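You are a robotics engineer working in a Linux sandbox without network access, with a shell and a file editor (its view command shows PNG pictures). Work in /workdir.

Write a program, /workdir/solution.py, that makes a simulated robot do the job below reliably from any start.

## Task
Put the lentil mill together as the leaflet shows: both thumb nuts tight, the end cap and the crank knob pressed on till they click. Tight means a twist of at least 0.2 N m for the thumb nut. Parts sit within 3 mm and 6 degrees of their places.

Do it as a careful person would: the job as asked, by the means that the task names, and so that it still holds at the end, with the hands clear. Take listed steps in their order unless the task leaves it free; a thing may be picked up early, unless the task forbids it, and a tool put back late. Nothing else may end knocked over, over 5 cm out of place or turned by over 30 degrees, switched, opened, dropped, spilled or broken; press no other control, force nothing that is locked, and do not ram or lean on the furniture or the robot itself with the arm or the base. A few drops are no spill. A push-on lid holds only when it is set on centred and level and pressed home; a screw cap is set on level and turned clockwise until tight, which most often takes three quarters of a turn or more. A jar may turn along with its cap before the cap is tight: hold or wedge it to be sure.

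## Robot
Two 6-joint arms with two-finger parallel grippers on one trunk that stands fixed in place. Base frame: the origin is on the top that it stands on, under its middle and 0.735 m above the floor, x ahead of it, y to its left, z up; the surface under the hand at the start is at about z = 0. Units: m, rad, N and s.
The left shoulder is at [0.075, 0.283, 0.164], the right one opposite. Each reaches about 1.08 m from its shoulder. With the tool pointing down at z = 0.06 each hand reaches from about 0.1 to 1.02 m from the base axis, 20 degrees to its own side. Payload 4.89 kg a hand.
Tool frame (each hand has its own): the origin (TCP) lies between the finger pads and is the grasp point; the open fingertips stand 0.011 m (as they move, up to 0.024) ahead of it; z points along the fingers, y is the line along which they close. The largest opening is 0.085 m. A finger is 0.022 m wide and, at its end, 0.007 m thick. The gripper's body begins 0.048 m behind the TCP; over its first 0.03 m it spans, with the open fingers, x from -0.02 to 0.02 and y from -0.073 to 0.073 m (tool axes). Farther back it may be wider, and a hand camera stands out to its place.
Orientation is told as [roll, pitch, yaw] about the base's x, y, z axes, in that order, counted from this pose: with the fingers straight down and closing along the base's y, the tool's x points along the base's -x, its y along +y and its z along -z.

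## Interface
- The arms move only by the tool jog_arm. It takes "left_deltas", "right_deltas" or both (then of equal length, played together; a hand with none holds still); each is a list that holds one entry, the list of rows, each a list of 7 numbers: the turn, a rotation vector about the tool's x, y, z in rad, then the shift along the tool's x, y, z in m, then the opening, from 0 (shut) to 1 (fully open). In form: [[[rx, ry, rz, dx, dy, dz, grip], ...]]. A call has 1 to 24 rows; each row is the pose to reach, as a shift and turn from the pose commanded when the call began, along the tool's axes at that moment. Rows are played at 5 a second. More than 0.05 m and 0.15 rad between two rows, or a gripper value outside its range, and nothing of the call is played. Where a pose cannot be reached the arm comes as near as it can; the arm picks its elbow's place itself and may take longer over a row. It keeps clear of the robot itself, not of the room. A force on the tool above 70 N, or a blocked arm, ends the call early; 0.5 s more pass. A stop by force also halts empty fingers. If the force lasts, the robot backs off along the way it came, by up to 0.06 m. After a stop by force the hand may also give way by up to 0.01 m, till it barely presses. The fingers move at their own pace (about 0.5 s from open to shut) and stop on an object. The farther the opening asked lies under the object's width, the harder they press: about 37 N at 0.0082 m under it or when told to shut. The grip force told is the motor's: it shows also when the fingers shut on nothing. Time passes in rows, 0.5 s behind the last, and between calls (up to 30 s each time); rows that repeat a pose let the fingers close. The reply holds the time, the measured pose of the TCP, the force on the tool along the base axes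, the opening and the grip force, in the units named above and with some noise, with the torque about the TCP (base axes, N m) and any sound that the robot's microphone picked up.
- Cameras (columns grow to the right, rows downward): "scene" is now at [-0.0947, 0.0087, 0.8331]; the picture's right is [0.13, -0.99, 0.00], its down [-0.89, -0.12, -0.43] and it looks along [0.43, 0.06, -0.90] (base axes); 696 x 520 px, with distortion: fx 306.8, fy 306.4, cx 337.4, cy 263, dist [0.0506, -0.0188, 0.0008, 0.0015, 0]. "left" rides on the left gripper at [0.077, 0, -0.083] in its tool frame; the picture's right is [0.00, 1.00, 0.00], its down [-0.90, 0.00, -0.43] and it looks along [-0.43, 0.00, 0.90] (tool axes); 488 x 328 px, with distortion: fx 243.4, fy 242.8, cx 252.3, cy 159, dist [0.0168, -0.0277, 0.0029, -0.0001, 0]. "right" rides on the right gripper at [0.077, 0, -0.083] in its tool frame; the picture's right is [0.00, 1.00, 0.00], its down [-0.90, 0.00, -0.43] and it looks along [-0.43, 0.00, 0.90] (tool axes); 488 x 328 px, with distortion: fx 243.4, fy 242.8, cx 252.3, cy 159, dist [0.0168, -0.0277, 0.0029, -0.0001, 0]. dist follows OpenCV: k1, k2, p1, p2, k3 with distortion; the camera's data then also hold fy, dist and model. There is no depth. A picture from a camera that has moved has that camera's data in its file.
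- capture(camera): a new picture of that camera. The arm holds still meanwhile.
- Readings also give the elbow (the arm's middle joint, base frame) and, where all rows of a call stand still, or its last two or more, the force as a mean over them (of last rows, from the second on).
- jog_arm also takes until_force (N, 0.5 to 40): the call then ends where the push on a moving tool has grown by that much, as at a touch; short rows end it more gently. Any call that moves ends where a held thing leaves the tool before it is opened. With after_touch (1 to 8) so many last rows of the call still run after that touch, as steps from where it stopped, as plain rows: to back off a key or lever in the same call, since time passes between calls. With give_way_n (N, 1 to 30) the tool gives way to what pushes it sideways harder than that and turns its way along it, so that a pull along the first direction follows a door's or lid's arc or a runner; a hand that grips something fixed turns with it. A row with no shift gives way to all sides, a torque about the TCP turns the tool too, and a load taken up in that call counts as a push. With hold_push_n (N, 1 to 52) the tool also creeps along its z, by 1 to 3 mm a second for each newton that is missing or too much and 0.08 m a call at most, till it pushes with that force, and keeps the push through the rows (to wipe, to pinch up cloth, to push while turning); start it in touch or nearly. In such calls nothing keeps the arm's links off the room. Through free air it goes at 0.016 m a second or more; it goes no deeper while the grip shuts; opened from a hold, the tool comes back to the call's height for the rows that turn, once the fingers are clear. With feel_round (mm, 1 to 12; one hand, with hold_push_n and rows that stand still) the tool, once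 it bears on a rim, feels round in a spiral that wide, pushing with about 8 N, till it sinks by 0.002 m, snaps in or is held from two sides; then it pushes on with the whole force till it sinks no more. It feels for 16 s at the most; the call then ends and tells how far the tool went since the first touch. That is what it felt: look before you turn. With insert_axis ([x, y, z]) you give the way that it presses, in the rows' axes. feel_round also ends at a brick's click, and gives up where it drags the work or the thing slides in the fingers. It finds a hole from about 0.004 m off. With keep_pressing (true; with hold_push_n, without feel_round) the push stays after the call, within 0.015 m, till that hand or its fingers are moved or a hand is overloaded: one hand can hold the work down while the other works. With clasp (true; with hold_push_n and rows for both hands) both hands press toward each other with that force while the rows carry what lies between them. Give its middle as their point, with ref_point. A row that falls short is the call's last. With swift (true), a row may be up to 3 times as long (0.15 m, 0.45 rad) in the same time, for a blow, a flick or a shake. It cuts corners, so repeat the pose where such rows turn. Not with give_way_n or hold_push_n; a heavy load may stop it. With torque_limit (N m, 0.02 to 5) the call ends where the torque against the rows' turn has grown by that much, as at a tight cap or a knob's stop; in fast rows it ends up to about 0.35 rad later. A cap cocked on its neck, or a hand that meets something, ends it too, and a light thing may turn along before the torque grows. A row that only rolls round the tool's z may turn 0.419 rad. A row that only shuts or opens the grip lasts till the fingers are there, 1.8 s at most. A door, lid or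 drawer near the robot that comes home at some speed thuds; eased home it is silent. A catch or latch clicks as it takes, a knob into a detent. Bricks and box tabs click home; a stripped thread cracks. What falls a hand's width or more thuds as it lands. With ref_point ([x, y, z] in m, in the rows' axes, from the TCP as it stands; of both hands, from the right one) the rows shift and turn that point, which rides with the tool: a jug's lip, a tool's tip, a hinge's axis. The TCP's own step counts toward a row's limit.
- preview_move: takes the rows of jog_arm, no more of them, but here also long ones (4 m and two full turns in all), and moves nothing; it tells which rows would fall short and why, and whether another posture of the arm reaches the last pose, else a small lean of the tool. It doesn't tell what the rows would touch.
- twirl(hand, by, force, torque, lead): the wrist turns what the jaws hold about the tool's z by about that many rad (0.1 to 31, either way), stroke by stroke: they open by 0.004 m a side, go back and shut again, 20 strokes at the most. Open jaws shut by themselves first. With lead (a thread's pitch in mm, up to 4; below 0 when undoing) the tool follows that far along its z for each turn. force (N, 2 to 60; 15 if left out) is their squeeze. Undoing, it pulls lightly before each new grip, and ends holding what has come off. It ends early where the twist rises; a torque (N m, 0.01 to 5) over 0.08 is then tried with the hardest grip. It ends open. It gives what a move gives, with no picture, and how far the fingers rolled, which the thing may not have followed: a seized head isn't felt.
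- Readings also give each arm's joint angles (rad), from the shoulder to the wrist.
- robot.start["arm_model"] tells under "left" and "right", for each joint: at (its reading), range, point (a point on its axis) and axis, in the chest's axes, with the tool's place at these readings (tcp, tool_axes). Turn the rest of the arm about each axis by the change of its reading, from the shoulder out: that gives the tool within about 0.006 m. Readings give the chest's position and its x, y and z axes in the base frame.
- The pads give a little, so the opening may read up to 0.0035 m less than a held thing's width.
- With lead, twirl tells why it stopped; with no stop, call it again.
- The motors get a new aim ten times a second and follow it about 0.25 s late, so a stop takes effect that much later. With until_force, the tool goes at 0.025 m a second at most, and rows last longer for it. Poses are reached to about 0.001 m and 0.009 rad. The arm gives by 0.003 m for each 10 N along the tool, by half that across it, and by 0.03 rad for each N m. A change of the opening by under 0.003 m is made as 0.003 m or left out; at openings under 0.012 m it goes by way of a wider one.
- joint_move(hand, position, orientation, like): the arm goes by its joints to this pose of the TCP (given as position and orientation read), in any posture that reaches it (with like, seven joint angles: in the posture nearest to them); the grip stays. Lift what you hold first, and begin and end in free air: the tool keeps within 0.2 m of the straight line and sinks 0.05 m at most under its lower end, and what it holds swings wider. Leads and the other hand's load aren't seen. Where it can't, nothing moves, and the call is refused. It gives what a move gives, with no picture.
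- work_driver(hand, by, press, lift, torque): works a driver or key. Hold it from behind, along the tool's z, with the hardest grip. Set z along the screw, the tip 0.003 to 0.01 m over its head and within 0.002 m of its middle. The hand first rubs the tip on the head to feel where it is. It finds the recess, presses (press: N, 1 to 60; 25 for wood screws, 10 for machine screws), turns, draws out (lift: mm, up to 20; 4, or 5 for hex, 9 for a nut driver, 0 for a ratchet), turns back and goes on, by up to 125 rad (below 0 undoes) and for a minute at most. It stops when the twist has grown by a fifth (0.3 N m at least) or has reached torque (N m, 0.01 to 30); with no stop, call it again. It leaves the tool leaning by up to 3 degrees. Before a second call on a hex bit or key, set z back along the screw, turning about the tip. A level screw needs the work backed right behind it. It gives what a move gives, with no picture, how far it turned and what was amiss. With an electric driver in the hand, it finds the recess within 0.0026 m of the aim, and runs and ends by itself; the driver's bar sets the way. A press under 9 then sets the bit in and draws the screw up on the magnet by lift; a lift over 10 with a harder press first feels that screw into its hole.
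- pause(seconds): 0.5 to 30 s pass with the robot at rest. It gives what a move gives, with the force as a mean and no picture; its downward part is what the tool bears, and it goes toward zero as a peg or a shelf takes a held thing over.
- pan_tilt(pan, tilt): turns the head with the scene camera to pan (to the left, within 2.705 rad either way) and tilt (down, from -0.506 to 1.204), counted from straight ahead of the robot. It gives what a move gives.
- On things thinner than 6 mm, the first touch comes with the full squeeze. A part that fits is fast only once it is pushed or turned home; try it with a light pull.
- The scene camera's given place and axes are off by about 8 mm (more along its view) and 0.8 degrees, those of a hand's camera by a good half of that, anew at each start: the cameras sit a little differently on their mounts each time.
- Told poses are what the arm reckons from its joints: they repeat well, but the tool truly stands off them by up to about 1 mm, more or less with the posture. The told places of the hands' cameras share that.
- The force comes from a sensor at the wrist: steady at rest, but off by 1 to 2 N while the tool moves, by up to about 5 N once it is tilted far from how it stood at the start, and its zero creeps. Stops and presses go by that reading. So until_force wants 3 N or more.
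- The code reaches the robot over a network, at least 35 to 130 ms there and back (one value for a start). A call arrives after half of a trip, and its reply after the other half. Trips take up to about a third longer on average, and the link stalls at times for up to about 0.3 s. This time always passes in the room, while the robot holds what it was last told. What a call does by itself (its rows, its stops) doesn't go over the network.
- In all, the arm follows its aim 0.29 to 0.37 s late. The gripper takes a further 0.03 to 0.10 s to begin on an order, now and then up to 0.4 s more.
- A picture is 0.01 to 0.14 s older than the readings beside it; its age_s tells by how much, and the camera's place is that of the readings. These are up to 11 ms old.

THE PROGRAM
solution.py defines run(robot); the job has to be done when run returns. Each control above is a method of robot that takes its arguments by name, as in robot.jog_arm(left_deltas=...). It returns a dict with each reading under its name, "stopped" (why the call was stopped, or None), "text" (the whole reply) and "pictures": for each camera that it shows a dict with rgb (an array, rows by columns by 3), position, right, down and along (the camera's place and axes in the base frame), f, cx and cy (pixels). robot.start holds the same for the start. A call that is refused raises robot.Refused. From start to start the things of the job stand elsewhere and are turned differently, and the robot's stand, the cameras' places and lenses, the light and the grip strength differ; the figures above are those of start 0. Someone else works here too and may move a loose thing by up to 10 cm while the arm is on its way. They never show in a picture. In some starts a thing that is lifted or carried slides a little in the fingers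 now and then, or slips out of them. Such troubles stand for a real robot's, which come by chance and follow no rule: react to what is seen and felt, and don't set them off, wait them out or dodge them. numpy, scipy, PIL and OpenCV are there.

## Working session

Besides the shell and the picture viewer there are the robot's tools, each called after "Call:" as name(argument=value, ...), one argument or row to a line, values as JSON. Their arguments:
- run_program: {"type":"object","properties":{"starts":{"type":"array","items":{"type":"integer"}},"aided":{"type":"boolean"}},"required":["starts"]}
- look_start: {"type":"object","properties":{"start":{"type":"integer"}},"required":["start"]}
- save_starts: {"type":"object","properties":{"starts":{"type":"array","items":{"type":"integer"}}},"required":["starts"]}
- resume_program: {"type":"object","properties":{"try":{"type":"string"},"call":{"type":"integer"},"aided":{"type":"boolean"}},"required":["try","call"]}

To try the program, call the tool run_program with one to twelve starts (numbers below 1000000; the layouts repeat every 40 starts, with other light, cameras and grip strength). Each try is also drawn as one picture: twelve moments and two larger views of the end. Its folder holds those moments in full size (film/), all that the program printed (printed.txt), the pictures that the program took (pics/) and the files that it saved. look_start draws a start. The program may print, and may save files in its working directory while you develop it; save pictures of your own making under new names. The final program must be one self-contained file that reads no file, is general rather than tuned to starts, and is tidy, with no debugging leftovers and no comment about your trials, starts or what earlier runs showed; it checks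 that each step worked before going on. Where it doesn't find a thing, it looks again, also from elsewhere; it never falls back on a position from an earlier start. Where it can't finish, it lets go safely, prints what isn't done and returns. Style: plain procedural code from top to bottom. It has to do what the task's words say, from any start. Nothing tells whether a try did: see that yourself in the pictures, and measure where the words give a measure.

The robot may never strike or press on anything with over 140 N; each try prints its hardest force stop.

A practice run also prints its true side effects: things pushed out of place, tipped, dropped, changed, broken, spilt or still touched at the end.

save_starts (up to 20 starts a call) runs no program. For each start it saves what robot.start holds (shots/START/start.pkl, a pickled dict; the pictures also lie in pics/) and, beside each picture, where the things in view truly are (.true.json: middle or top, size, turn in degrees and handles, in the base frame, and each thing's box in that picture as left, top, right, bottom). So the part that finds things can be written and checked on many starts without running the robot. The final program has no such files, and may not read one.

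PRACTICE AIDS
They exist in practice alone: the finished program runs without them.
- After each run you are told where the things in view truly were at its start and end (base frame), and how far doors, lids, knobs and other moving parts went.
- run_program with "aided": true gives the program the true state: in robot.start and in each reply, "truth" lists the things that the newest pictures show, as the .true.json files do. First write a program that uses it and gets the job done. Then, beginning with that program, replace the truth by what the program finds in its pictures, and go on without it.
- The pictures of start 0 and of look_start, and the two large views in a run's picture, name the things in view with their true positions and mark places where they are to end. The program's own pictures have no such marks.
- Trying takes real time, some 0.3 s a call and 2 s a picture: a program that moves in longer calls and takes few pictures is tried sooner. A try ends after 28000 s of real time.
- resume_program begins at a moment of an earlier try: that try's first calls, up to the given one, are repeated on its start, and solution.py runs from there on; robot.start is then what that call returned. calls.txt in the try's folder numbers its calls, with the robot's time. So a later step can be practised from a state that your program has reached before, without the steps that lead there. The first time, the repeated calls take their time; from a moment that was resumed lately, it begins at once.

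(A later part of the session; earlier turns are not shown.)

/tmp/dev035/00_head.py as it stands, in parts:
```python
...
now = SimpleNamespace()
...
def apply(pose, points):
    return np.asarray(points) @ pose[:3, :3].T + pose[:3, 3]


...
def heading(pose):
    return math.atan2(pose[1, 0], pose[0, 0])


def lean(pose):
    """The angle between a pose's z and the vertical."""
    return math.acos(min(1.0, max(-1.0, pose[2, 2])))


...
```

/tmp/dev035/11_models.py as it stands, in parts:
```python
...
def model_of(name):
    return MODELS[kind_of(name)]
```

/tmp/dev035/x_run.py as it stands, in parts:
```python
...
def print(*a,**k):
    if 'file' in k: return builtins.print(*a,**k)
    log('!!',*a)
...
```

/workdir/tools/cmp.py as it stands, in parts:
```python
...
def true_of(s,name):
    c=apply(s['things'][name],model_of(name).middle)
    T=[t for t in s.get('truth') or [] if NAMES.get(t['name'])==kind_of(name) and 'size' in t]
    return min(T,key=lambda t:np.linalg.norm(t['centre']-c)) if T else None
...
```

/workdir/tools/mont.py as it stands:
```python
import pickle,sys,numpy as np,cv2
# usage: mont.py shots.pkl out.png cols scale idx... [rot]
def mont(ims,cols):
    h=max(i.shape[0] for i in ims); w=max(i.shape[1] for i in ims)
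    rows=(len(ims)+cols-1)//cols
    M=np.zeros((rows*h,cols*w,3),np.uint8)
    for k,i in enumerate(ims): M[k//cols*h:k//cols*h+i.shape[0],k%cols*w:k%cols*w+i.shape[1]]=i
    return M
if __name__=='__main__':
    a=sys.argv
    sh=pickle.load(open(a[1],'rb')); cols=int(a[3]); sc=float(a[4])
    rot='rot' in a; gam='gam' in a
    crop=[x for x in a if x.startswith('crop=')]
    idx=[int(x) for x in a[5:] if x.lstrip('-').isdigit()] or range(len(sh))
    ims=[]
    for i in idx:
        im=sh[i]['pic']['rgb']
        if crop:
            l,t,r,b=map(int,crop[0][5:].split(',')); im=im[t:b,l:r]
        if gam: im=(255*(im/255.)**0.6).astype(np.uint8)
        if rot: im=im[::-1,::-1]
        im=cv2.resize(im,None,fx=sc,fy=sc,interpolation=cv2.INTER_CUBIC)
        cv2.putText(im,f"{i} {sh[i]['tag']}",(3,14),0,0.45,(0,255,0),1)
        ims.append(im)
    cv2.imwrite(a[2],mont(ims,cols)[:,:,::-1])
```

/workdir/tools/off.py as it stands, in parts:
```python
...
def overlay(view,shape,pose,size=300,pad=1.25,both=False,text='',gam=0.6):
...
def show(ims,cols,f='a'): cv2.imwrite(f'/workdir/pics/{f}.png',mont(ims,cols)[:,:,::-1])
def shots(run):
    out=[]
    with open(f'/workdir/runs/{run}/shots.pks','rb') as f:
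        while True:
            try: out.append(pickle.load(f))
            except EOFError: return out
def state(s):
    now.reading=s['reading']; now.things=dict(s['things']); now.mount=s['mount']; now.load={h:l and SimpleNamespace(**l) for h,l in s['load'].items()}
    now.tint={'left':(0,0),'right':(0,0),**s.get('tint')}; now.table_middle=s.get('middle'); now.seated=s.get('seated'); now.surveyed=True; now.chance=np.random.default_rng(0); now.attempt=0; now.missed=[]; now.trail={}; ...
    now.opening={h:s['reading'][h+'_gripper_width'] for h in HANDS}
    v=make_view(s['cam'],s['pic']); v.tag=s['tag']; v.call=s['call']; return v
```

```bash
cd /workdir; grep -v '<short> preview' runs/035_start42/log.txt | sed -n 76,112p | cut -c1-160; ls runs/035_start42/ runs/035_start42/film; python3 - <<'E'
import sys; sys.path.insert(0,'tools')
print(open('tools/off.py').read())
print(open('tools/cmp.py').read())
E
```

```text
[167 416s] checkpoint put_on_spindle cpu 161
[171 428s] inspect cone 0.2884 0.2884 [ 318.28 1837.56  468.05  -43.29    9.6    17.46]
[173 432s] inspect cone 0.2131 0.283 0.07055 [   0.37    0.05 -112.9    -2.66    0.54    0.  ]
[177 443s] seek cone 0 0.7267 [0.41 0.14 0.  ]
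[180 450s] inspect cone 0.7037 0.7037 [ 16.86  47.55 -26.16  -1.33   1.09   0.56]
[182 455s] inspect cone 0.6814 0.6773 0.6855 [ -5.88 -18.35 -15.06  -0.04  -0.6    1.03]
[187 469s] pregrasp cone left 0.7098 [ 0.13  0.11 -4.99 -0.3   0.    0.21] tool [-0.5   0.05 -0.87] 0.033 3.239
[190 474s] grip 0.0341 38.4
[193 480s] mill 0.7268 [-1.85  0.01 -6.33  0.45 -0.38  1.02]
[193 480s] load cone 1 False 0.6476 [ 0.34  2.09  0.26  0.   -0.01 -1.41]
[193 480s] load cone 1 True 0.6487 [ 0.12  4.56  1.09  0.03  0.   -1.48]
[194 482s] off [ 2.61  0.9   0.04  0.08 -0.33 -0.01]
[195 485s] push cone 92.99 [-1.6  0.7  0. ]
[197 486s] mill 0.7641 [-1.28 -0.11 -0.45 -0.04 -0.14  0.06]
[202 496s] mill 0.7864 [ 0.33 -0.18  4.95 -0.13 -1.19 -1.28]
[205 504s] load cone 2 False 0.6378 [ 1.44 -0.34  0.39  0.31 -0.09  0.18]
[205 504s] load cone 2 True 0.6391 [ 1.13  3.77  0.72  0.36 -0.08  0.17]
[206 507s] off [-1.84 -4.28 -2.19  0.41 -0.17  0.21]
[207 508s] push cone 92.62 [-1.6  1.3  0.3]
[209 511s] off [-5.36  3.76  4.37  0.53  0.34 -0.29]
[210 512s] push cone 92.68 [-0.6  0.4  0. ]
[212 516s] off [ 5.56 -0.4  -2.05  0.23 -0.07  0.1 ]
[213 517s] push cone 92.85 [-0.1  0.8 -0.4]
[215 520s] off [-3.24 -4.28  0.24 -0.48 -0.11 -0.38]
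[216 521s] push cone 92.83 [-0.1  0.8  0.3]
[218 524s] off [ 2.01  0.63  2.06  0.03 -0.1   0.24]
[219 525s] push cone 92.85 [ 0.1  1.  -0.5]
[221 527s] off [ 1.31  0.63  2.06 -0.3  -0.1  -0.13]
[222 528s] push cone 93.16 [-0.4  0.9 -0.9]
[224 531s] off [-6.73  2.03 -2.17 -0.49  0.42  0.34]
[225 532s] push cone 92.87 [ 0.1  0.8 -0.1]
[227 535s] off [ 4.47  0.6  -3.4   0.12 -0.37  0.37]
[228 536s] push cone 92.85 [-0.8  0.6 -0.5]
[230 538s] off [ 0.61  0.63  2.06 -0.51  0.08  0.16]
[231 540s] push cone 92.86 [-0.3  1.4 -0.5]
[233 543s] off [-3.9  -3.57  0.05  0.18  0.34 -0.17]
[234 544s] push cone 92.63 [-0.2  0.9 -0.6]
runs/035_start42/:
calls.txt
cp_clear_hands.pkl
cp_push_drawer.pkl
cp_put_on_spindle.pkl
cp_start_drawer.pkl
cp_survey.pkl
film
film.png
log.txt
pics
printed.txt
shots.pks
solution.py

runs/035_start42/film:
00_0s.png
01_46s.png
02_119s.png
03_202s.png
04_287s.png
05_480s.png
06_661s.png
07_960s.png
08_1123s.png
09_1387s.png
10_1619s.png
11_1893s.png
import glob,pickle,sys,time
for f in sorted(glob.glob('/workdir/dev/[0-9]*.py')): exec(compile(open(f).read(),f,'exec'))
exec(open('/workdir/dev/x_lib.py').read())
sys.path.insert(0,'/workdir/tools')
from mont import mont
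np.set_printoptions(precision=2,suppress=True,linewidth=170)
now.blind=[]
def load(run):
    sh=pickle.load(open(f'/workdir/runs/{run}/shots.pkl','rb')); TR.clear()
    now.mount={c:np.eye(4) for c in('left','right','scene')}; now.things={}; now.load={h:None for h in HANDS}
    vs=[]
    for s in sh:
        now.reading=s['reading']; v=make_view(s['cam'],s['pic']); v.tag=s['tag']; v.reading=s['reading']; vs.append(v)
        for t in s.get('truth') or []:
            if 'size' in t: TR[(t['name'],tuple(t['centre']))]=t
    return vs
def overlay(view,shape,pose,size=300,pad=1.25,both=False,text='',gam=0.6):
    C=inverse(camera_pose(view))@pose
    sh=facing(shape,inverse(C)[:3,3]); sh=sh[in_sight(view,apply(C,shape.points[sh]))]; px=to_pixels(view,apply(C,shape.points[sh])); al=to_pixels(view,apply(C,shape.corners))
    c=(al.min(0)+al.max(0))/2; r=np.ptp(al,axis=0).max()/2*pad+3; k=size/(2*r)
    M=np.array([[k,0,size/2-k*c[0]],[0,k,size/2-k*c[1]]])
    im=cv2.warpAffine(view.colour,M,(size,size),flags=cv2.INTER_CUBIC)
    im=(255*(np.clip(im,0,255)/255.)**gam).astype('u1')
    for p in px@M[:,:2].T+M[:,2]: cv2.circle(im,(int(p[0]*4),int(p[1]*4)),3,(0,255,0),-1,cv2.LINE_AA,2)
    im=im[::-1,::-1].copy(); cv2.putText(im,text,(2,12),0,0.42,(255,0,255),1)
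    return im
def show(ims,cols,f='a'): cv2.imwrite(f'/workdir/pics/{f}.png',mont(ims,cols)[:,:,::-1])
def shots(run):
    out=[]
    with open(f'/workdir/runs/{run}/shots.pks','rb') as f:
        while True:
            try: out.append(pickle.load(f))
            except EOFError: return out
def state(s):
    now.reading=s['reading']; now.things=dict(s['things']); now.mount=s['mount']; now.load={h:l and SimpleNamespace(**l) for h,l in s['load'].items()}
    now.tint={'left':(0,0),'right':(0,0),**s.get('tint')}; now.table_middle=s.get('middle'); now.seated=s.get('seated'); now.surveyed=True; now.chance=np.random.default_rng(0); now.attempt=0; now.missed=[]; now.trail={}; now.laid=[]; now.dropped=set(); now.bumps=0; now.blind=[h for h in HANDS if h not in s.get('tint') and len(s.get('tint'))>1]
    now.opening={h:s['reading'][h+'_gripper_width'] for h in HANDS}
    v=make_view(s['cam'],s['pic']); v.tag=s['tag']; v.call=s['call']; return v

# believed vs true pose of held parts (and body) in each shot of runs
exec(open('/workdir/tools/off.py').read())
def true_of(s,name):
    c=apply(s['things'][name],model_of(name).middle)
    T=[t for t in s.get('truth') or [] if NAMES.get(t['name'])==kind_of(name) and 'size' in t]
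    return min(T,key=lambda t:np.linalg.norm(t['centre']-c)) if T else None
def diff(s,name,pose=None):
    pose=s['things'][name] if pose is None else pose; t=true_of(s,name)
    return t and ((t['centre']-apply(pose,model_of(name).middle))*1000,t['tilt'],round(math.degrees(lean(pose))))
if __name__=='__main__' and len(sys.argv)>1:
  for run in sys.argv[1:]:
    print('==',run)
    for s in shots(run):
        for h,l in s['load'].items():
            if l and (d:=diff(s,l['name'])):
                b=diff(s,'body')
                print(s['call'],s['cam'][0],l['name'],'off',d[0].round(1),'tilt true/bel',d[1],d[2],'body',b and b[0].round(1))
```

```bash
cd /workdir; cat > /tmp/a.py <<'E'
exec(open('/workdir/tools/cmp.py').read().split("if __name__")[0])
S=shots('035_start42'); ims=[]
for s in S:
    if 160<=s['call']<=215:
        v=state(s)
        for n in ('spindle','cone'):
            t=true_of(s,n)
            if t and n in s['things']: print(s['call'],s['cam'],n,t['centre'],t['yaw'],t['tilt'],'bel',apply(s['things'][n],model_of(n).middle).round(4),round(math.degrees(heading(s['things'][n]))),round(math.degrees(lean(s['things'][n]))))
        if s['call'] in (160,167,193,197,202,203,204):
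            n='cone' if s['load']['left'] else 'spindle'
            ims.append(overlay(v,model_of(n),now.things[n],size=400,pad=2 if n=='cone' else 1.1,text=str(s['call'])))
show(ims,3)
E
python3 /tmp/a.py
```

```text
160 right spindle [0.286, 0.116, 0.16] -100.0 179 bel [0.29 0.11 0.16] -101 0
160 right cone [0.466, 0.219, 0.012] 50.0 0 bel [0.47 0.22 0.01] 172 0
167 right spindle [0.287, 0.114, 0.113] -100.0 180 bel [0.29 0.11 0.11] -102 0
167 right cone [0.466, 0.219, 0.012] 50.0 0 bel [0.47 0.22 0.01] 172 0
171 left spindle [0.287, 0.114, 0.113] -100.0 180 bel [0.29 0.11 0.11] -101 0
171 left cone [0.414, 0.14, 0.012] 53.0 0 bel [0.47 0.22 0.01] 172 0
173 left spindle [0.287, 0.114, 0.113] -100.0 180 bel [0.29 0.11 0.11] -101 0
173 left cone [0.414, 0.14, 0.012] 53.0 0 bel [0.5  0.2  0.02] -63 105
177 left spindle [0.287, 0.114, 0.113] -100.0 180 bel [0.29 0.11 0.11] -101 0Traceback (most recent call last):
  File "/tmp/a.py", line 7, in <module>
    t=true_of(s,n)
  File "<string>", line 4, in true_of
KeyError: 'cone'
```

View /workdir/pics/a.png

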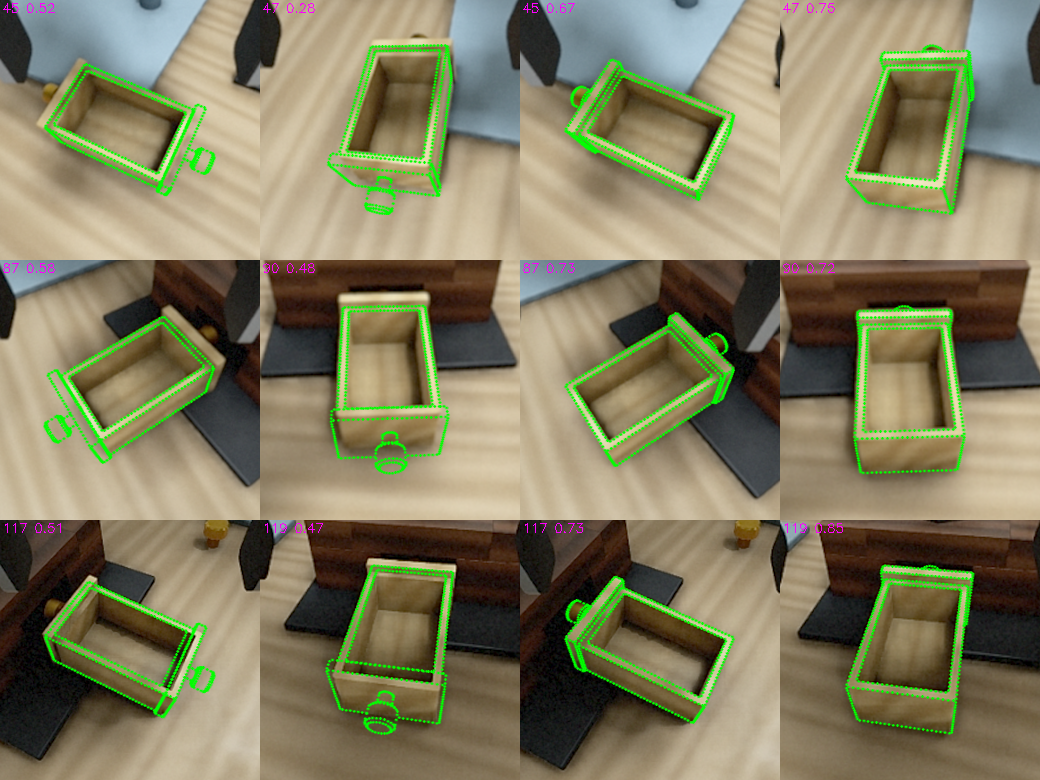

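```bash
cd /workdir; cat > /tmp/a.py <<'E'
exec(open('/workdir/tools/cmp.py').read().split("if __name__")[0])
S=shots('035_start42'); ims=[]
for i,s in enumerate(S):
    if 126<=s['call']<=168:
        v=state(s)
        n='spindle'
        nxt=S[i+1]['things'].get(n)
        if nxt is None: continue
        t=[t for t in s['truth'] if t['name']=='mill spindle']
        if not t: continue
        t=t[0]
        print(s['call'],s['cam'],t['centre'],t['yaw'],t['tilt'],'bel',apply(nxt,model_of(n).middle).round(4),nxt[:3,2])
        p=nxt if s['call']<155 else s['things'][n]
        ims.append(overlay(v,model_of(n),p,size=340,pad=1.2,text=str(s['call'])))
show(ims,4)
E
python3 /tmp/a.py; cat dev/46_find.py
```

```text
127 left [0.367, 0.22, 0.007] -162.0 92 bel [0.36 0.23 0.05] [-0.26  0.5   0.82]
130 left [0.367, 0.22, 0.007] -162.0 92 bel [0.37 0.22 0.02] [-0.34  0.92  0.19]
132 left [0.367, 0.22, 0.007] -162.0 92 bel [0.37 0.22 0.01] [ 0.3  -0.95 -0.03]
137 left [0.367, 0.22, 0.007] -162.0 92 bel [0.29 0.11 0.11] [0. 0. 1.]
145 right [0.363, 0.219, 0.006] -161.0 92 bel [0.37 0.22 0.01] [ 0.3  -0.95 -0.04]
147 right [0.363, 0.219, 0.006] -161.0 92 bel [0.36 0.23 0.01] [ 0.35 -0.93 -0.12]
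149 right [0.363, 0.219, 0.006] -161.0 92 bel [0.36 0.22 0.01] [-0.26  0.96 -0.03]
153 right [0.363, 0.219, 0.006] -161.0 92 bel [0.29 0.11 0.16] [-0.  0.  1.]
160 right [0.286, 0.116, 0.16] -100.0 179 bel [0.29 0.11 0.11] [0. 0. 1.]
167 right [0.287, 0.114, 0.113] -100.0 180 bel [0.29 0.11 0.11] [0. 0. 1.]
# ---------------------------------------------------------------------------------------------
# Finding loose parts
# ---------------------------------------------------------------------------------------------

# How readily a part that has not been dropped lies other than upright, where that is more than for the rest.
TOPPLES = {"knob": 1.0, "sleeve": 0.9, "nut": 0.9, "cap": 0.9}


def shown_share(name, pose, view):
    """How much of a part's outline nothing hides in a view."""
    shape, local = model_of(name), inverse(camera_pose(view)) @ pose
    part, whole = (drawn(view, shape, local, numbers)[2].sum()
                   for numbers in (outline(view, name, local), facing(shape, inverse(local)[:3, 3])))
    return part / (whole + 1e-9)


def colour_share(name, pose, views):
    """How much of what shows of a part at this pose has its colour."""
    points, colours = apply(pose, model_of(name).inside), []
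    kind = "ring" if name == "spindle" and abs(pose[2, 2]) > 0.4 else kind_of(name)
    for view in views:
        camera = camera_pose(view)
        seen = points[shows(view, points) & ~behind_things(points, camera[:3, 3], [name])]
        column, row = to_pixels(view, apply(inverse(camera), seen)).round().astype(int).T
        colours += list(colour_map(view, kind)[row, column])
    return np.mean(colours) if colours else 0.0


def likeness(name, pose, views):
    """How well a loose part at this pose agrees with the views and with how it can lie, from 0 to 1."""
    points, standing = apply(pose, model_of(name).inside), name == "spindle" and abs(pose[2, 2]) > 0.4
    likely = math.exp(-(max(0, abs(hovering(name, pose)) - 0.002) / 0.008) ** 2)
    likely *= min(1, sum(shown_share(name, pose, view) for view in views) / 0.7) ** 2
    if set(things_at(points, 0.003)) - {name, "holder", *boards()} or not on_table(points.mean(axis=0)):
        likely *= 0.4
    if alike(name, pose)[:, 2, 2].max() < 0.7:
        likely *= TOPPLES.get(kind_of(name), 0.95 if name in now.dropped else 0.7)
    if standing and "holder" in now.things:
        likely *= 1 if lean(pose) < 0.2 and np.linalg.norm((pose - now.things["holder"])[:2, 3]) < 0.01 else 0.5
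    if any(is_same(kind_of(name), pose, other, 0.01) for missed, other in now.missed if missed == name):
        likely *= 0.6
    return likely * merit(refine(name, pose, views, [1e-4] * 6, (1.5,))[1], colour_share(name, pose, views))


def fit_from(name, pose, views, reaches=(6, 4, 3, 2, 2, 1.5)):
    """Refines a guess at the pose of a loose part and gives it with its likeness."""
    views = [view for view in views if shows(view, apply(pose, model_of(name).inside)).any()]
    pose, _ = refine(name, pose, views, [0.15, 0.15, 0.15, 0.005, 0.005, 0.003], reaches)
    return pose, likeness(name, pose, views)


def grounded(name, pose, view):
    """The poses, on the table and on a board, at which a part looks in a view as at this one; the likelier first."""
    ray, low = camera_pose(view)[:3, 3] - apply(pose, model_of(name).middle), apply(pose, model_of(name).corners)[:, 2].min()
    return sorted((shift(*ray * (floor - low) / ray[2]) @ pose for floor in (0, BOARD_TOP)),
                  key=lambda trial: abs(hovering(name, trial)))


def polished(name, pose, score, views):
    """Tries whether a part suits the views better when it is tilted, turned, upended or set down."""
    shape = model_of(name)
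    ways = [np.array([math.cos(way), math.sin(way), 0]) for way in np.radians(range(0, 360, 60))]
    for _ in range(3):
        resting = grounded(name, nearest_rest(name, pose), views[-1])
        trials = [*resting, *grounded(name, pose, views[-1]), *[shift(*0.005 * way) @ resting[0] for way in ways]]
        trials += [moved(shape, pose, [*0.25 * way, 0, 0, 0]) for way in ways]
        if shape.radius > 0.03:
            trials += [pose @ shift(*0.006 * way) for way in np.vstack([np.eye(3), -np.eye(3)])]
        upended = pose @ shift(z=2 * shape.middle[2]) @ turn("x", math.pi)
        trials += [upended] * (not shape.reversible)
        trials += list(pose @ turn("z", np.radians([15, 30, 45]))) * (shape.symmetry == 6)
        if shape.symmetry == 1:
            core = max(shape.bounds, key=lambda bound: bound[1].prod())[0]
            trials += [pose @ shift(*core) @ turn(axis, math.pi) @ shift(*-core) for axis in "xyz"]
        if name == "spindle" and lean(pose) > 0.5:
            trials += [trial @ shift(z=along) for trial in (pose, upended) for along in (-0.012, -0.006, 0.006, 0.012)]
        better = max((fit_from(name, trial, views, (4, 3, 2, 1.5)) for trial in trials), key=lambda fit: fit[1])
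        gain = better[1] - score
        if gain > 0:
            pose, score = better
        if gain < 0.02:
            break
    return pose, score


def best_fit(name, views, wanted, tipped=False, guesses=(), floor=0.0):
    """The pose at which a part suits the views best, and its likeness there."""
    kind = kind_of(name)
    bearers = {name, *boards(), *["holder"] * (name == "spindle"), *["body", "hopper", "ring"] * (floor > 0)}
    found = [search(kind, view, covered(view, set(now.things) - bearers), wanted, tipped, floor) for view in views]
    guesses = [*guesses, now.things["holder"]] if name == "spindle" and "holder" in now.things else list(guesses)
    for group in zip(*found):
        entries = sorted(((score, pose if floor else grounded(name, pose, view)[0])
                          for view, entries in zip(views, group) for score, pose in entries), key=lambda entry: -entry[0])
        guesses += [pose for k, (_, pose) in enumerate(entries)
                    if not any(is_same(kind, pose, other, 0.004, 0.3) for _, other in entries[:k])][:10]
    fits = sorted((fit_from(name, pose, views) for pose in guesses), key=lambda fit: -fit[1])
    best = polished(name, *fits[0], views) if fits else (None, 0.0)
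    rivals = [fit for fit in fits if fit[1] > 0.2 and not any(is_same(kind, fit[0], pose) for pose in (fits[0][0], best[0]))]
    if rivals and best[1] < 0.55:
        return max(best, polished(name, *rivals[0], views), key=lambda fit: fit[1])
    return best


def middle_of(name):
    return apply(now.things[name], model_of(name).middle)


def on_table(point):
    return 0.0 < point[0] < BACK_WALL and abs(point[1] - now.table_middle) < TABLE_WIDTH / 2 - 0.02


def close_up(name, earlier=()):
    """A picture of a part from near by, and from another side than the earlier ones."""
    point, distances = middle_of(name), model_of(name).radius + np.array([0.14, 0.17, 0.21, 0.26])
    cost_of = apart_from(earlier, point)
    return look(point, distances, [0.3, 0.55, 0.8], lambda ways, joints: cost_of(ways, joints) + abs(ways[:, 2] - 0.8),
                skip=[name])


def whereabouts(name):
    """Gives the poses where a part may be: its last one, then what pictures of the table and the mill show."""
    axis = now.things["body"][:2, 3]
    places = [(x, now.table_middle + y, 0) for x in (0.14, 0.31, 0.48) for y in np.arange(-0.5, 0.51, 0.2)]
    places += [(*axis, floor) for floor in (0.07, 0.097, 0.138)[:1 + ("ring" in now.seated) + ("hopper" in now.seated)]]
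    last = middle_of(name if name in now.things else "body")
    if name in now.things and hovering(name, now.things[name]) < 0.01:
        yield now.things[name]
    for place in [(*last[:2], 0), *sorted(places, key=lambda place: np.linalg.norm(place - last))]:
        now.things.pop(name, None)
        if view := next(filter(None, (overview(hand, place) for hand in hands_for(place))), None):
            wanted = (lambda point: np.linalg.norm(point[:2] - axis) < 0.1) if place[2] else on_table
            pose, score = best_fit(name, [view], wanted, tipped=True, floor=place[2])
            log("seek", name, place[2], score, pose[:3, 3] if score else None)
            if score > 0.3:
                yield pose


def inspect(name):
    """Finds a loose part afresh in two close pictures, and gives them."""
    for guess in whereabouts(name):
        now.things[name], views = guess, []
        for _ in range(4):
            point = middle_of(name)
            try:
                views = [*views[-1:], close_up(name, views[-1:])]
            except Failed:
                break
            pose, score = best_fit(name, views, lambda spot: np.linalg.norm(spot - point) < 0.05, True, [now.things[name]])
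            scores = [likeness(name, pose, [view]) for view in views]
            log("inspect", name, score, *scores, step_between(now.things[name], pose) * 1000)
            if score < 0.25:
                break
            now.things[name] = pose
            if len(views) == 2 and score > 0.35 and min(scores) > 0.25:
                now.things[name] = settled(name, pose, views)[0]
                return views
    raise Failed(f"the {name} is not to be found")


def move_mill(pose):
    """Notes a new pose of the body, and with it those of the parts on it."""
    for name in now.seated:
        now.things[name] = pose @ inverse(now.things["body"]) @ now.things[name]
    now.things["body"] = pose
```

View /workdir/pics/a.png

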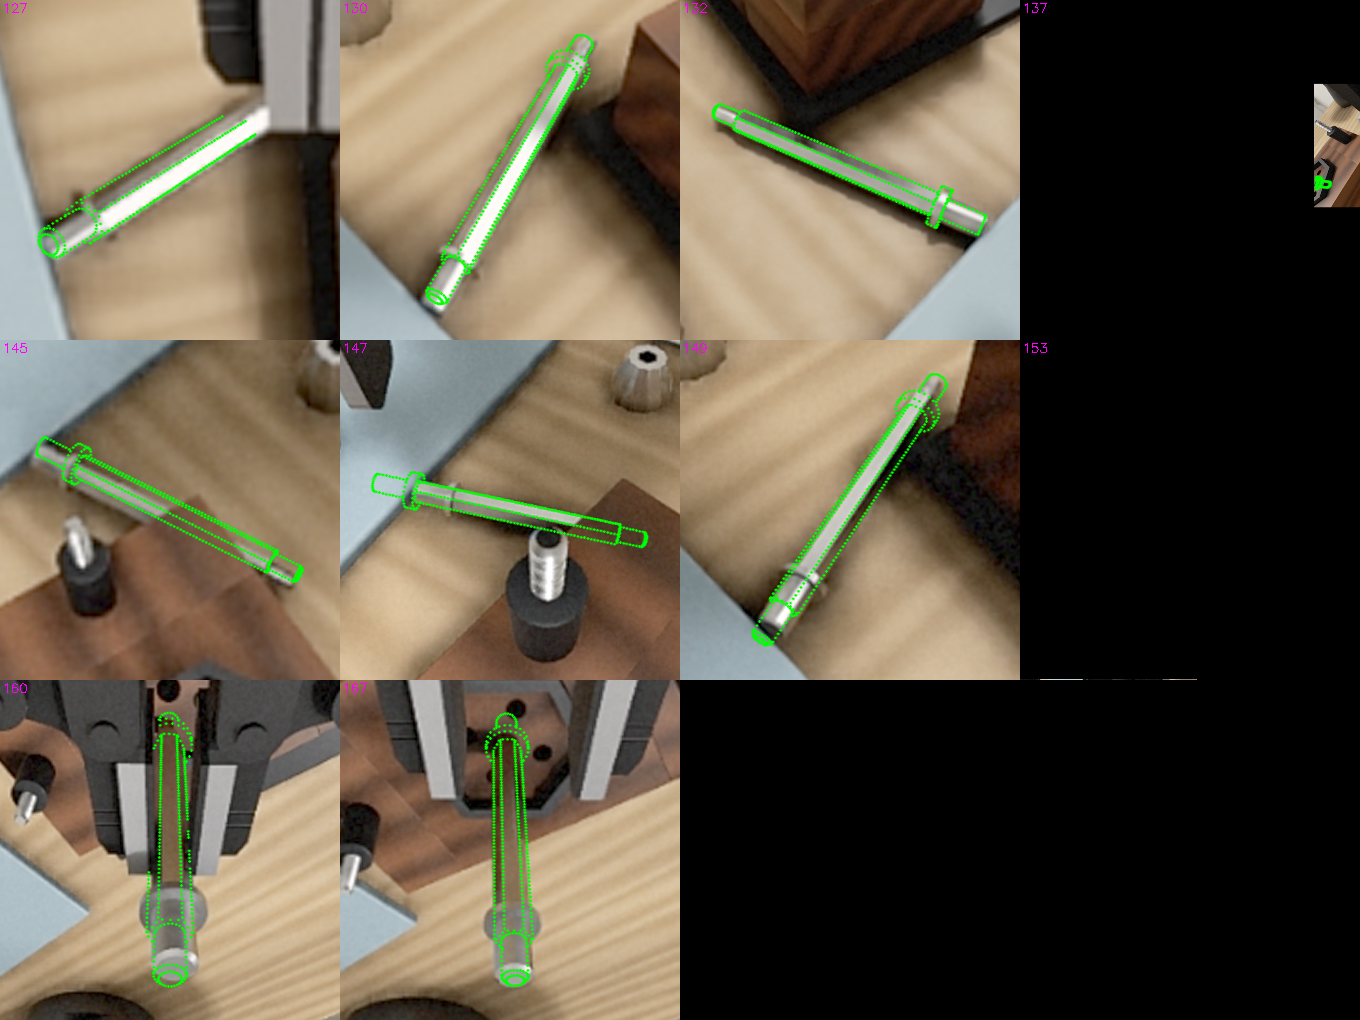

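```bash
cd /workdir; cat dev/40_see.py dev/45_look.py
```

```text
# ---------------------------------------------------------------------------------------------
# Seeing: matching the models' edges to pictures
# ---------------------------------------------------------------------------------------------

# A hand camera in its tool's frame: x along the picture's rows, y down its columns, z ahead.
CAMERA = shift(0.0766, 0, -0.0835) @ turn("y", -0.4445) @ turn("z", math.pi / 2)


def shading(colour):
    """A picture's slopes along its rows and down its columns, and its local brightness."""
    smooth = cv2.GaussianBlur(colour, (0, 0), 0.7)
    across, down = (cv2.Sobel(smooth, cv2.CV_32F, *order, scale=1 / 8) for order in ((1, 0), (0, 1)))
    return across, down, cv2.GaussianBlur(colour.mean(axis=2), (0, 0), 2) + 25


def make_view(camera, picture):
    """A picture with its camera's data and the spheres round those parts of the robot that it shows."""
    told = np.eye(4)
    told[:3] = np.array([picture[key] for key in ("right", "down", "along", "position")]).T
    colour = picture["rgb"].astype(np.float32)
    spheres = [MAST_SPHERES[:-8]]
    for hand in HANDS:
        tool = told @ inverse(CAMERA) if hand == camera else tool_pose(hand)
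        gripper = hand_spheres(max(0.0, now.reading[hand + "_gripper_width"])).copy()
        gripper[gripper[:, 3] == 0.012, 3] += 0.004
        spheres.append(placed(tool[None], gripper[gripper[:, 2] > -0.07] if hand == camera else gripper)[0])
        spheres += [link[0] for link in arm_spheres(hand, joint_angles(hand)[None])]
    spheres = np.vstack(spheres)
    x, y, z = apply(inverse(told), spheres[:, :3]).T
    radius = spheres[:, 3]
    ahead = (radius > 0) & (z > 1.5 * radius) & (np.hypot(x, y) < 1.5 * z + 2 * radius)
    return SimpleNamespace(
        camera=camera, told=told, colour=colour, lens=picture["dist"], size=np.array(colour.shape[1::-1]),
        focal=np.array([picture["f"], picture["fy"]]), centre=np.array([picture["cx"], picture["cy"]]),
        shading=shading(colour), matches={}, robot=spheres[ahead])


def take_view(camera):
    return make_view(camera, record(now.robot.capture(camera=camera))["pictures"][camera])


def camera_pose(view):
    return view.told @ now.mount[view.camera]


def to_pixels(view, points):
    """Where points, given in the camera's frame, show in the picture."""
    k1, k2, p1, p2 = view.lens[:4]
    x, y = np.moveaxis(points[..., :2] / np.maximum(points[..., 2:], 1e-3), -1, 0)
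    square = np.minimum(x * x + y * y, 2.4)
    grow = 1 + k1 * square + k2 * square ** 2
    return np.stack([x * grow + 2 * p1 * x * y + p2 * (square + 2 * x * x),
                     y * grow + p1 * (square + 2 * y * y) + 2 * p2 * x * y], axis=-1) * view.focal + view.centre


def sight_lines(view, pixels):
    """The directions, in the camera's frame, in which it sees these pixels."""
    lines = np.c_[(pixels - view.centre) / view.focal, np.ones(len(pixels))]
    for _ in range(4):
        lines[:, :2] += (pixels - to_pixels(view, lines)) / view.focal
    return lines


def sample(image, pixels, method=cv2.INTER_CUBIC):
    pixels = pixels.astype(np.float32)
    return cv2.remap(image, pixels[..., 0], pixels[..., 1], method, borderMode=cv2.BORDER_REPLICATE)


def behind_solids(shape, points, eye):
    """Which points the shape hides from the eye; all are given in the shape's frame."""
    depth = points @ shape.planes[:, :3].T + shape.planes[:, 3] + 0.3 * MM
    slope = (eye - points) @ shape.planes[:, :3].T + 1e-12
    crossing = -depth / slope
    enter = np.maximum.reduceat(np.where(slope < 0, crossing, 0), shape.plane_starts, axis=1)
    leave = np.minimum.reduceat(np.where(slope > 0, crossing, 1), shape.plane_starts, axis=1)
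    return (np.maximum(enter, 0) < np.minimum(leave, 1)).any(axis=1)


def behind_robot(view, points):
    """Which points, given in the camera's frame, the robot hides."""
    centres = apply(inverse(camera_pose(view)), view.robot[:, :3])
    distance = np.linalg.norm(points, axis=1, keepdims=True)
    towards = (points / distance) @ centres.T
    along = np.minimum(towards, distance)
    miss = (centres ** 2).sum(axis=1) - 2 * along * towards + along ** 2
    return (miss < (view.robot[:, 3] + 0.9 * MM) ** 2).any(axis=1)


def in_sight(view, points):
    """Which points, given in the camera's frame, are in the picture and not behind the robot."""
    pixels = to_pixels(view, points)
    inside = np.all((pixels > 3) & (pixels < view.size - 4), axis=1) & (points[:, 2] > 0.02)
    return inside & ~behind_robot(view, points) & (view.camera not in now.blind)


def shows(view, points):
    """Which points, given in the base frame, are in sight."""
    return in_sight(view, apply(inverse(camera_pose(view)), np.reshape(points, (-1, 3))))


def tints(view, points):
    """How much redder and how much bluer than green the picture is at points of the base frame."""
    pixels = to_pixels(view, apply(inverse(camera_pose(view)), points))
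    column, row = np.clip(pixels.round().astype(int), 0, view.size - 1).T
    red, green, blue = np.log(cv2.blur(view.colour, (3, 3))[row, column] + 8).T
    return np.c_[red - green, blue - green]


def behind_things(points, eye, skip):
    """Which points, given in the base frame, other known things hide from the eye."""
    hidden = np.zeros(len(points), bool)
    middle = points.mean(axis=0)
    spread = np.linalg.norm(points - middle, axis=1).max()
    for name, pose in now.things.items():
        shape = model_of(name)
        offset = apply(pose, shape.middle) - middle
        ray = unit(eye - middle)
        if name not in skip and np.linalg.norm(offset - max(0, offset @ ray) * ray) < shape.radius + spread:
            local = inverse(pose)
            hidden |= behind_solids(shape, apply(local, points), apply(local, eye))
    return hidden


def facing(shape, eye):
    """The numbers of the edge points that show from an eye, given in the shape's frame."""
    faces = [((eye - shape.points) * normals).sum(axis=1) > 0 for normals in (shape.first, shape.second)]
    shown = np.flatnonzero(np.where(shape.sharp, faces[0] | faces[1], faces[0] ^ faces[1]))
    return shown[~behind_solids(shape, shape.points[shown], eye)]


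def outline(view, name, pose):
    """The numbers of a thing's edge points that show when it has this pose in the camera's frame."""
    shape, camera = model_of(name), camera_pose(view)
    shown = facing(shape, inverse(pose)[:3, 3])
    shown = shown[in_sight(view, apply(pose, shape.points[shown]))]
    if len(shown):
        shown = shown[~behind_things(apply(camera @ pose, shape.points[shown]), camera[:3, 3], [name])]
    return shown


def drawn(view, shape, pose, shown):
    """The pixels of edge points, the edges' normals there, and their lengths in pixels."""
    points = shape.points[shown]
    pixels = to_pixels(view, apply(pose, points))
    run = to_pixels(view, apply(pose, points + shape.tangents[shown] * shape.lengths[shown, None])) - pixels
    return pixels, unit(run[:, ::-1] * [1, -1]), np.linalg.norm(run, axis=1)


def edge_strength(across, down, light, nx, ny):
    """How clear an edge with the normal (nx, ny) is in a shading, from 0 to 1, and its slope."""
    slope = np.linalg.norm(across * nx + down * ny, axis=2)
    sideways = np.linalg.norm(across * ny - down * nx, axis=2)
    contrast = np.maximum(0, slope - sideways) / light
    return contrast ** 2 / (contrast ** 2 + 0.06 ** 2), slope


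def find_edges(view, pixels, normals, reach):
    """For each pixel, the best edge within reach along its normal, and how clear that is."""
    offsets = np.arange(-reach - 0.5, reach + 0.6, 0.5)
    lines = pixels[:, None] + offsets[:, None] * normals[:, None]
    clear, slope = edge_strength(*(sample(image, lines) for image in view.shading), *normals.T[..., None, None])
    before, here, after = slope[:, :-2], slope[:, 1:-1], slope[:, 2:]
    merit = ((here >= before) & (here > after)) * clear[:, 1:-1] * np.sqrt(here)
    best = (merit * np.exp(-1.5 * (offsets[1:-1] / reach) ** 2)).argmax(axis=1)
    pick = np.arange(len(pixels)), best
    fine = 0.25 * (after - before)[pick] / np.maximum(1e-3, (2 * here - before - after)[pick])
    found = pixels + (offsets[1:-1][best] + np.clip(fine, -0.25, 0.25))[:, None] * normals
    return found, clear[:, 1:-1][pick] * (merit[pick] > 0)


def find_outline(view, pixels, normals, reach):
    """The pixels shifted and scaled all alike to where their edges are clearest, and how clear that is."""
    steps = np.stack(np.meshgrid(*[np.arange(-reach, reach + 1, 2.0)] * 2), axis=-1).reshape(-1, 2)
    some = slice(None, None, 1 + len(pixels) // 80)
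    fits = []
    for growth in (0, -0.025, 0.025, -0.05, 0.05):
        grown = pixels + growth * (pixels - pixels.mean(axis=0))
        shadings = (sample(image, grown[some, None] + steps, cv2.INTER_NEAREST) for image in view.shading)
        clear = edge_strength(*shadings, *normals[some].T[..., None, None])[0].mean(axis=0)
        fits.append((grown + steps[clear.argmax()], np.full(len(pixels), clear.max())))
    return max(fits, key=lambda fit: fit[1][0])


def fit_edges(sightings, spread, reaches):
    """Finds the values that bring the models' edges onto the pictures' edges.

    sightings(values) lists (view, name, pose in that camera's frame); the values are expected
    within spread of zero. Returns them and the share of the outline that was found.
    """
    spread = np.asarray(spread, float)
    values, share = np.zeros(len(spread)), 0.0
    for reach in reaches:
        matches = []
        for view, name, pose in sightings(values):
            shown = outline(view, name, pose)
            if len(shown) < 8:
                matches.append(None)
                continue
            pixels, normals, lengths = drawn(view, model_of(name), pose, shown)
            found = (find_outline if reach > 8 else find_edges)(view, pixels, normals, reach)
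            matches.append((shown, normals, np.minimum(lengths, 6), *found))
        if not any(matches):
            return values, 0.0
        lengths, clear = (np.concatenate([match[k] for match in matches if match]) for k in (2, 4))

        def misses(values):
            return np.concatenate([
                ((to_pixels(view, apply(pose, model_of(name).points[match[0]])) - match[3]) * match[1]).sum(axis=1)
                for (view, name, pose), match in zip(sightings(values), matches) if match])

        miss = misses(values)
        jacobian = np.array([misses(values + 0.001 * step) - miss for step in np.diag(spread)]).T / 0.001
        change = np.zeros(len(spread))
        for scale in np.geomspace(reach, np.clip(reach / 5, 0.35, 3), 5):
            weight = 0.5 * lengths * clear / (1 + ((miss + jacobian @ change) / scale) ** 2) ** 2
            normal = (jacobian.T * weight) @ jacobian + np.eye(len(spread))
            change = -np.linalg.solve(normal, (jacobian.T * weight) @ miss + values / spread)
        values = values + change * spread
        share = (lengths * clear * np.exp(-(miss + jacobian @ change) ** 2 / 1.0)).sum() / lengths.sum()
    return values, share


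def moved(shape, pose, step):
    """The pose after a step in the base's axes that turns about the shape's middle."""
    middle = apply(pose, shape.middle)
    return shift(*middle) @ nudge(step) @ shift(*-middle) @ pose


def refine(name, pose, views, spread, reaches=(4, 3, 2, 1.5), pivot=None):
    """The pose of a thing that suits the views best, and the share of its outline that shows.

    The spread is told in the frame of the pivot, or else in the base's axes about the thing's middle.
    """
    pivot = shift(*apply(pose, model_of(name).middle)) if pivot is None else pivot
    cameras, local = [inverse(camera_pose(view)) for view in views], inverse(pivot) @ pose

    def sightings(step):
        trial = pivot @ nudge(step) @ local
        return [(view, name, camera @ trial) for view, camera in zip(views, cameras)]

    step, share = fit_edges(sightings, spread, reaches)
    return pivot @ nudge(step) @ local, share


# ---------------------------------------------------------------------------------------------
# Looking with the hand cameras
# ---------------------------------------------------------------------------------------------

def view_poses(point, azimuths, tilt, distance):
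    """Tool poses whose camera looks at a point, leaning back from straight down by tilt."""
    return (shift(*point) @ turn("z", azimuths) @ turn("y", -tilt) @ DOWN @ shift(z=-distance)
            @ turn("z", math.pi / 2) @ inverse(CAMERA))


def look_at(hand, point, distances, tilts, cost_of=None, skip=(), opening=FULL_OPENING):
    """A picture of a point from a free place that is quick to get to and costs little, or None."""
    if hand in now.blind:
        return None
    poses = np.concatenate([view_poses(point, np.radians(np.arange(0, 360, 15)), tilt, distance)
                            for distance in distances for tilt in tilts])
    eyes, skip = (poses @ CAMERA)[:, :3, 3], [*skip, *things_at([point], -0.002)]
    joints, fits = joints_for(hand, poses)
    cost = 0.3 * np.abs(joints - joint_angles(hand)).max(axis=1) + 3 * np.linalg.norm(eyes - point, axis=1)
    cost += whim(len(cost)) + (cost_of(unit(eyes - point), joints) if cost_of else 0)
    usable = (pose for pose in poses[np.argsort(np.where(fits, cost, np.inf))[:fits.sum()]]
              if not behind_things(np.array([point]), (pose @ CAMERA)[:3, 3], skip)[0]
              and is_free(hand, pose) and hand_gap(pose[None], opening)[0] > 0.012)
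    for pose in itertools.islice(usable, 5):
        if (path := way_to(hand, pose)) is not None:
            try:
                follow(hand, path)
            except Failed:
                continue
            if now.opening[hand] != opening:
                set_grip(hand, opening)
            return take_view(hand)
    return None


def look(point, *options, **named):
    """A picture of a point, taken by whichever hand can."""
    for hand in hands_for(point):
        if view := look_at(hand, point, *options, **named):
            return view
    raise Failed("neither camera can get a view")


def overview(hand, point):
    """A picture of the table round a point, from as nearly straight above as can be, or None."""
    return look_at(hand, point, [0.32, 0.35, 0.42], [0, 0.3, 0.6], lambda ways, joints: abs(joints[:, 5]) - 40 * ways[:, 2],
                   skip=list(now.things), opening=0.0)


def apart_from(views, point):
    """A cost for viewing directions that is high near those of the given views."""
    taken = [unit(view.told[:3, 3] - point) for view in views]
    return lambda directions, _: sum(8 * np.maximum(0, directions @ other - 0.8) for other in taken)


def calibrate(views):
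    """Finds how the cameras sit on their mounts, together with the pose of the body."""
    shape, pose, mounts = MODELS["body"], now.things["body"], dict(now.mount)

    def mounted(values):
        return {camera: mount @ nudge(values[6 * k + 6:]) for k, (camera, mount) in enumerate(mounts.items())}

    def sightings(values):
        body, mount = moved(shape, pose, values[:6]), mounted(values)
        return [(view, "body", inverse(view.told @ mount[view.camera]) @ body) for view in views]

    errors = {camera: np.array([0.008, 0.008, 0.008, 0.004, 0.004, 0.008]) * (1 if camera in HANDS else 1.6)
              for camera in mounts}
    spread = np.concatenate([[1e-4, 1e-4, 0.03, 0.02, 0.02, 3e-4], *errors.values()])
    values, share = fit_edges(sightings, spread, (40, 20, 10, 6, 4, 3, 2, 1.5))
    now.things["body"], now.mount = moved(shape, pose, values[:6]), mounted(values)
    return share


def body_views(hand):
    """Pictures of the body with the wrist turned well apart."""
    top = apply(now.things["body"], [0, 0, 0.06])
    views = [look_at(hand, top, [distance, distance + 0.025, distance + 0.05], [tilt - 0.15, tilt],
                     lambda _, joints: 2 * np.abs(joints[:, 5] - spin), skip=["body", *now.seated])
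             for spin, tilt, distance in ((-1.6, 0.3, 0.22), (0, 0.75, 0.25), (1.6, 0.3, 0.22))]
    return [view for view in views if view]


def nearest_rest(name, pose):
    """The pose into which a part would topple from this one, turned about its middle."""
    shape = model_of(name)
    ups = np.concatenate([alike(name, rest)[:, 2, :3] for rest in shape.rests]) @ pose[:3, :3].T
    fall = Rotation.align_vectors([[0, 0, 1]], [ups[ups[:, 2].argmax()]])[0].as_rotvec()
    return moved(shape, pose, [*fall, 0, 0, 0])


def settled(name, pose, views):
    """The pose of a loose part in the views, set down level if it rests on the table or a board."""
    pose, share = refine(name, pose, views, [0.1, 0.1, 0.1, 0.003, 0.003, 0.003])
    shape, level = model_of(name), nearest_rest(name, pose)
    if np.linalg.norm(step_between(pose, level)[:3]) < 0.0035 / shape.radius:
        low = apply(level, shape.corners)[:, 2].min()
        floors = [shift(z=floor + 0.0003 - low) @ level for floor in sorted((0, BOARD_TOP), key=lambda z: abs(z - low))]
        level = min(floors, key=lambda trial: round(abs(hovering(name, trial)), 3))
        level, level_share = refine(name, level, views, [0.002, 0.002, 0.1, 0.002, 0.002, 0.0003], (4, 3, 2, 1.5))
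        if level_share > share - (0.12 if abs(level[2, 2]) > 0.999 else 0.04):
            return level, level_share
    return pose, share
```

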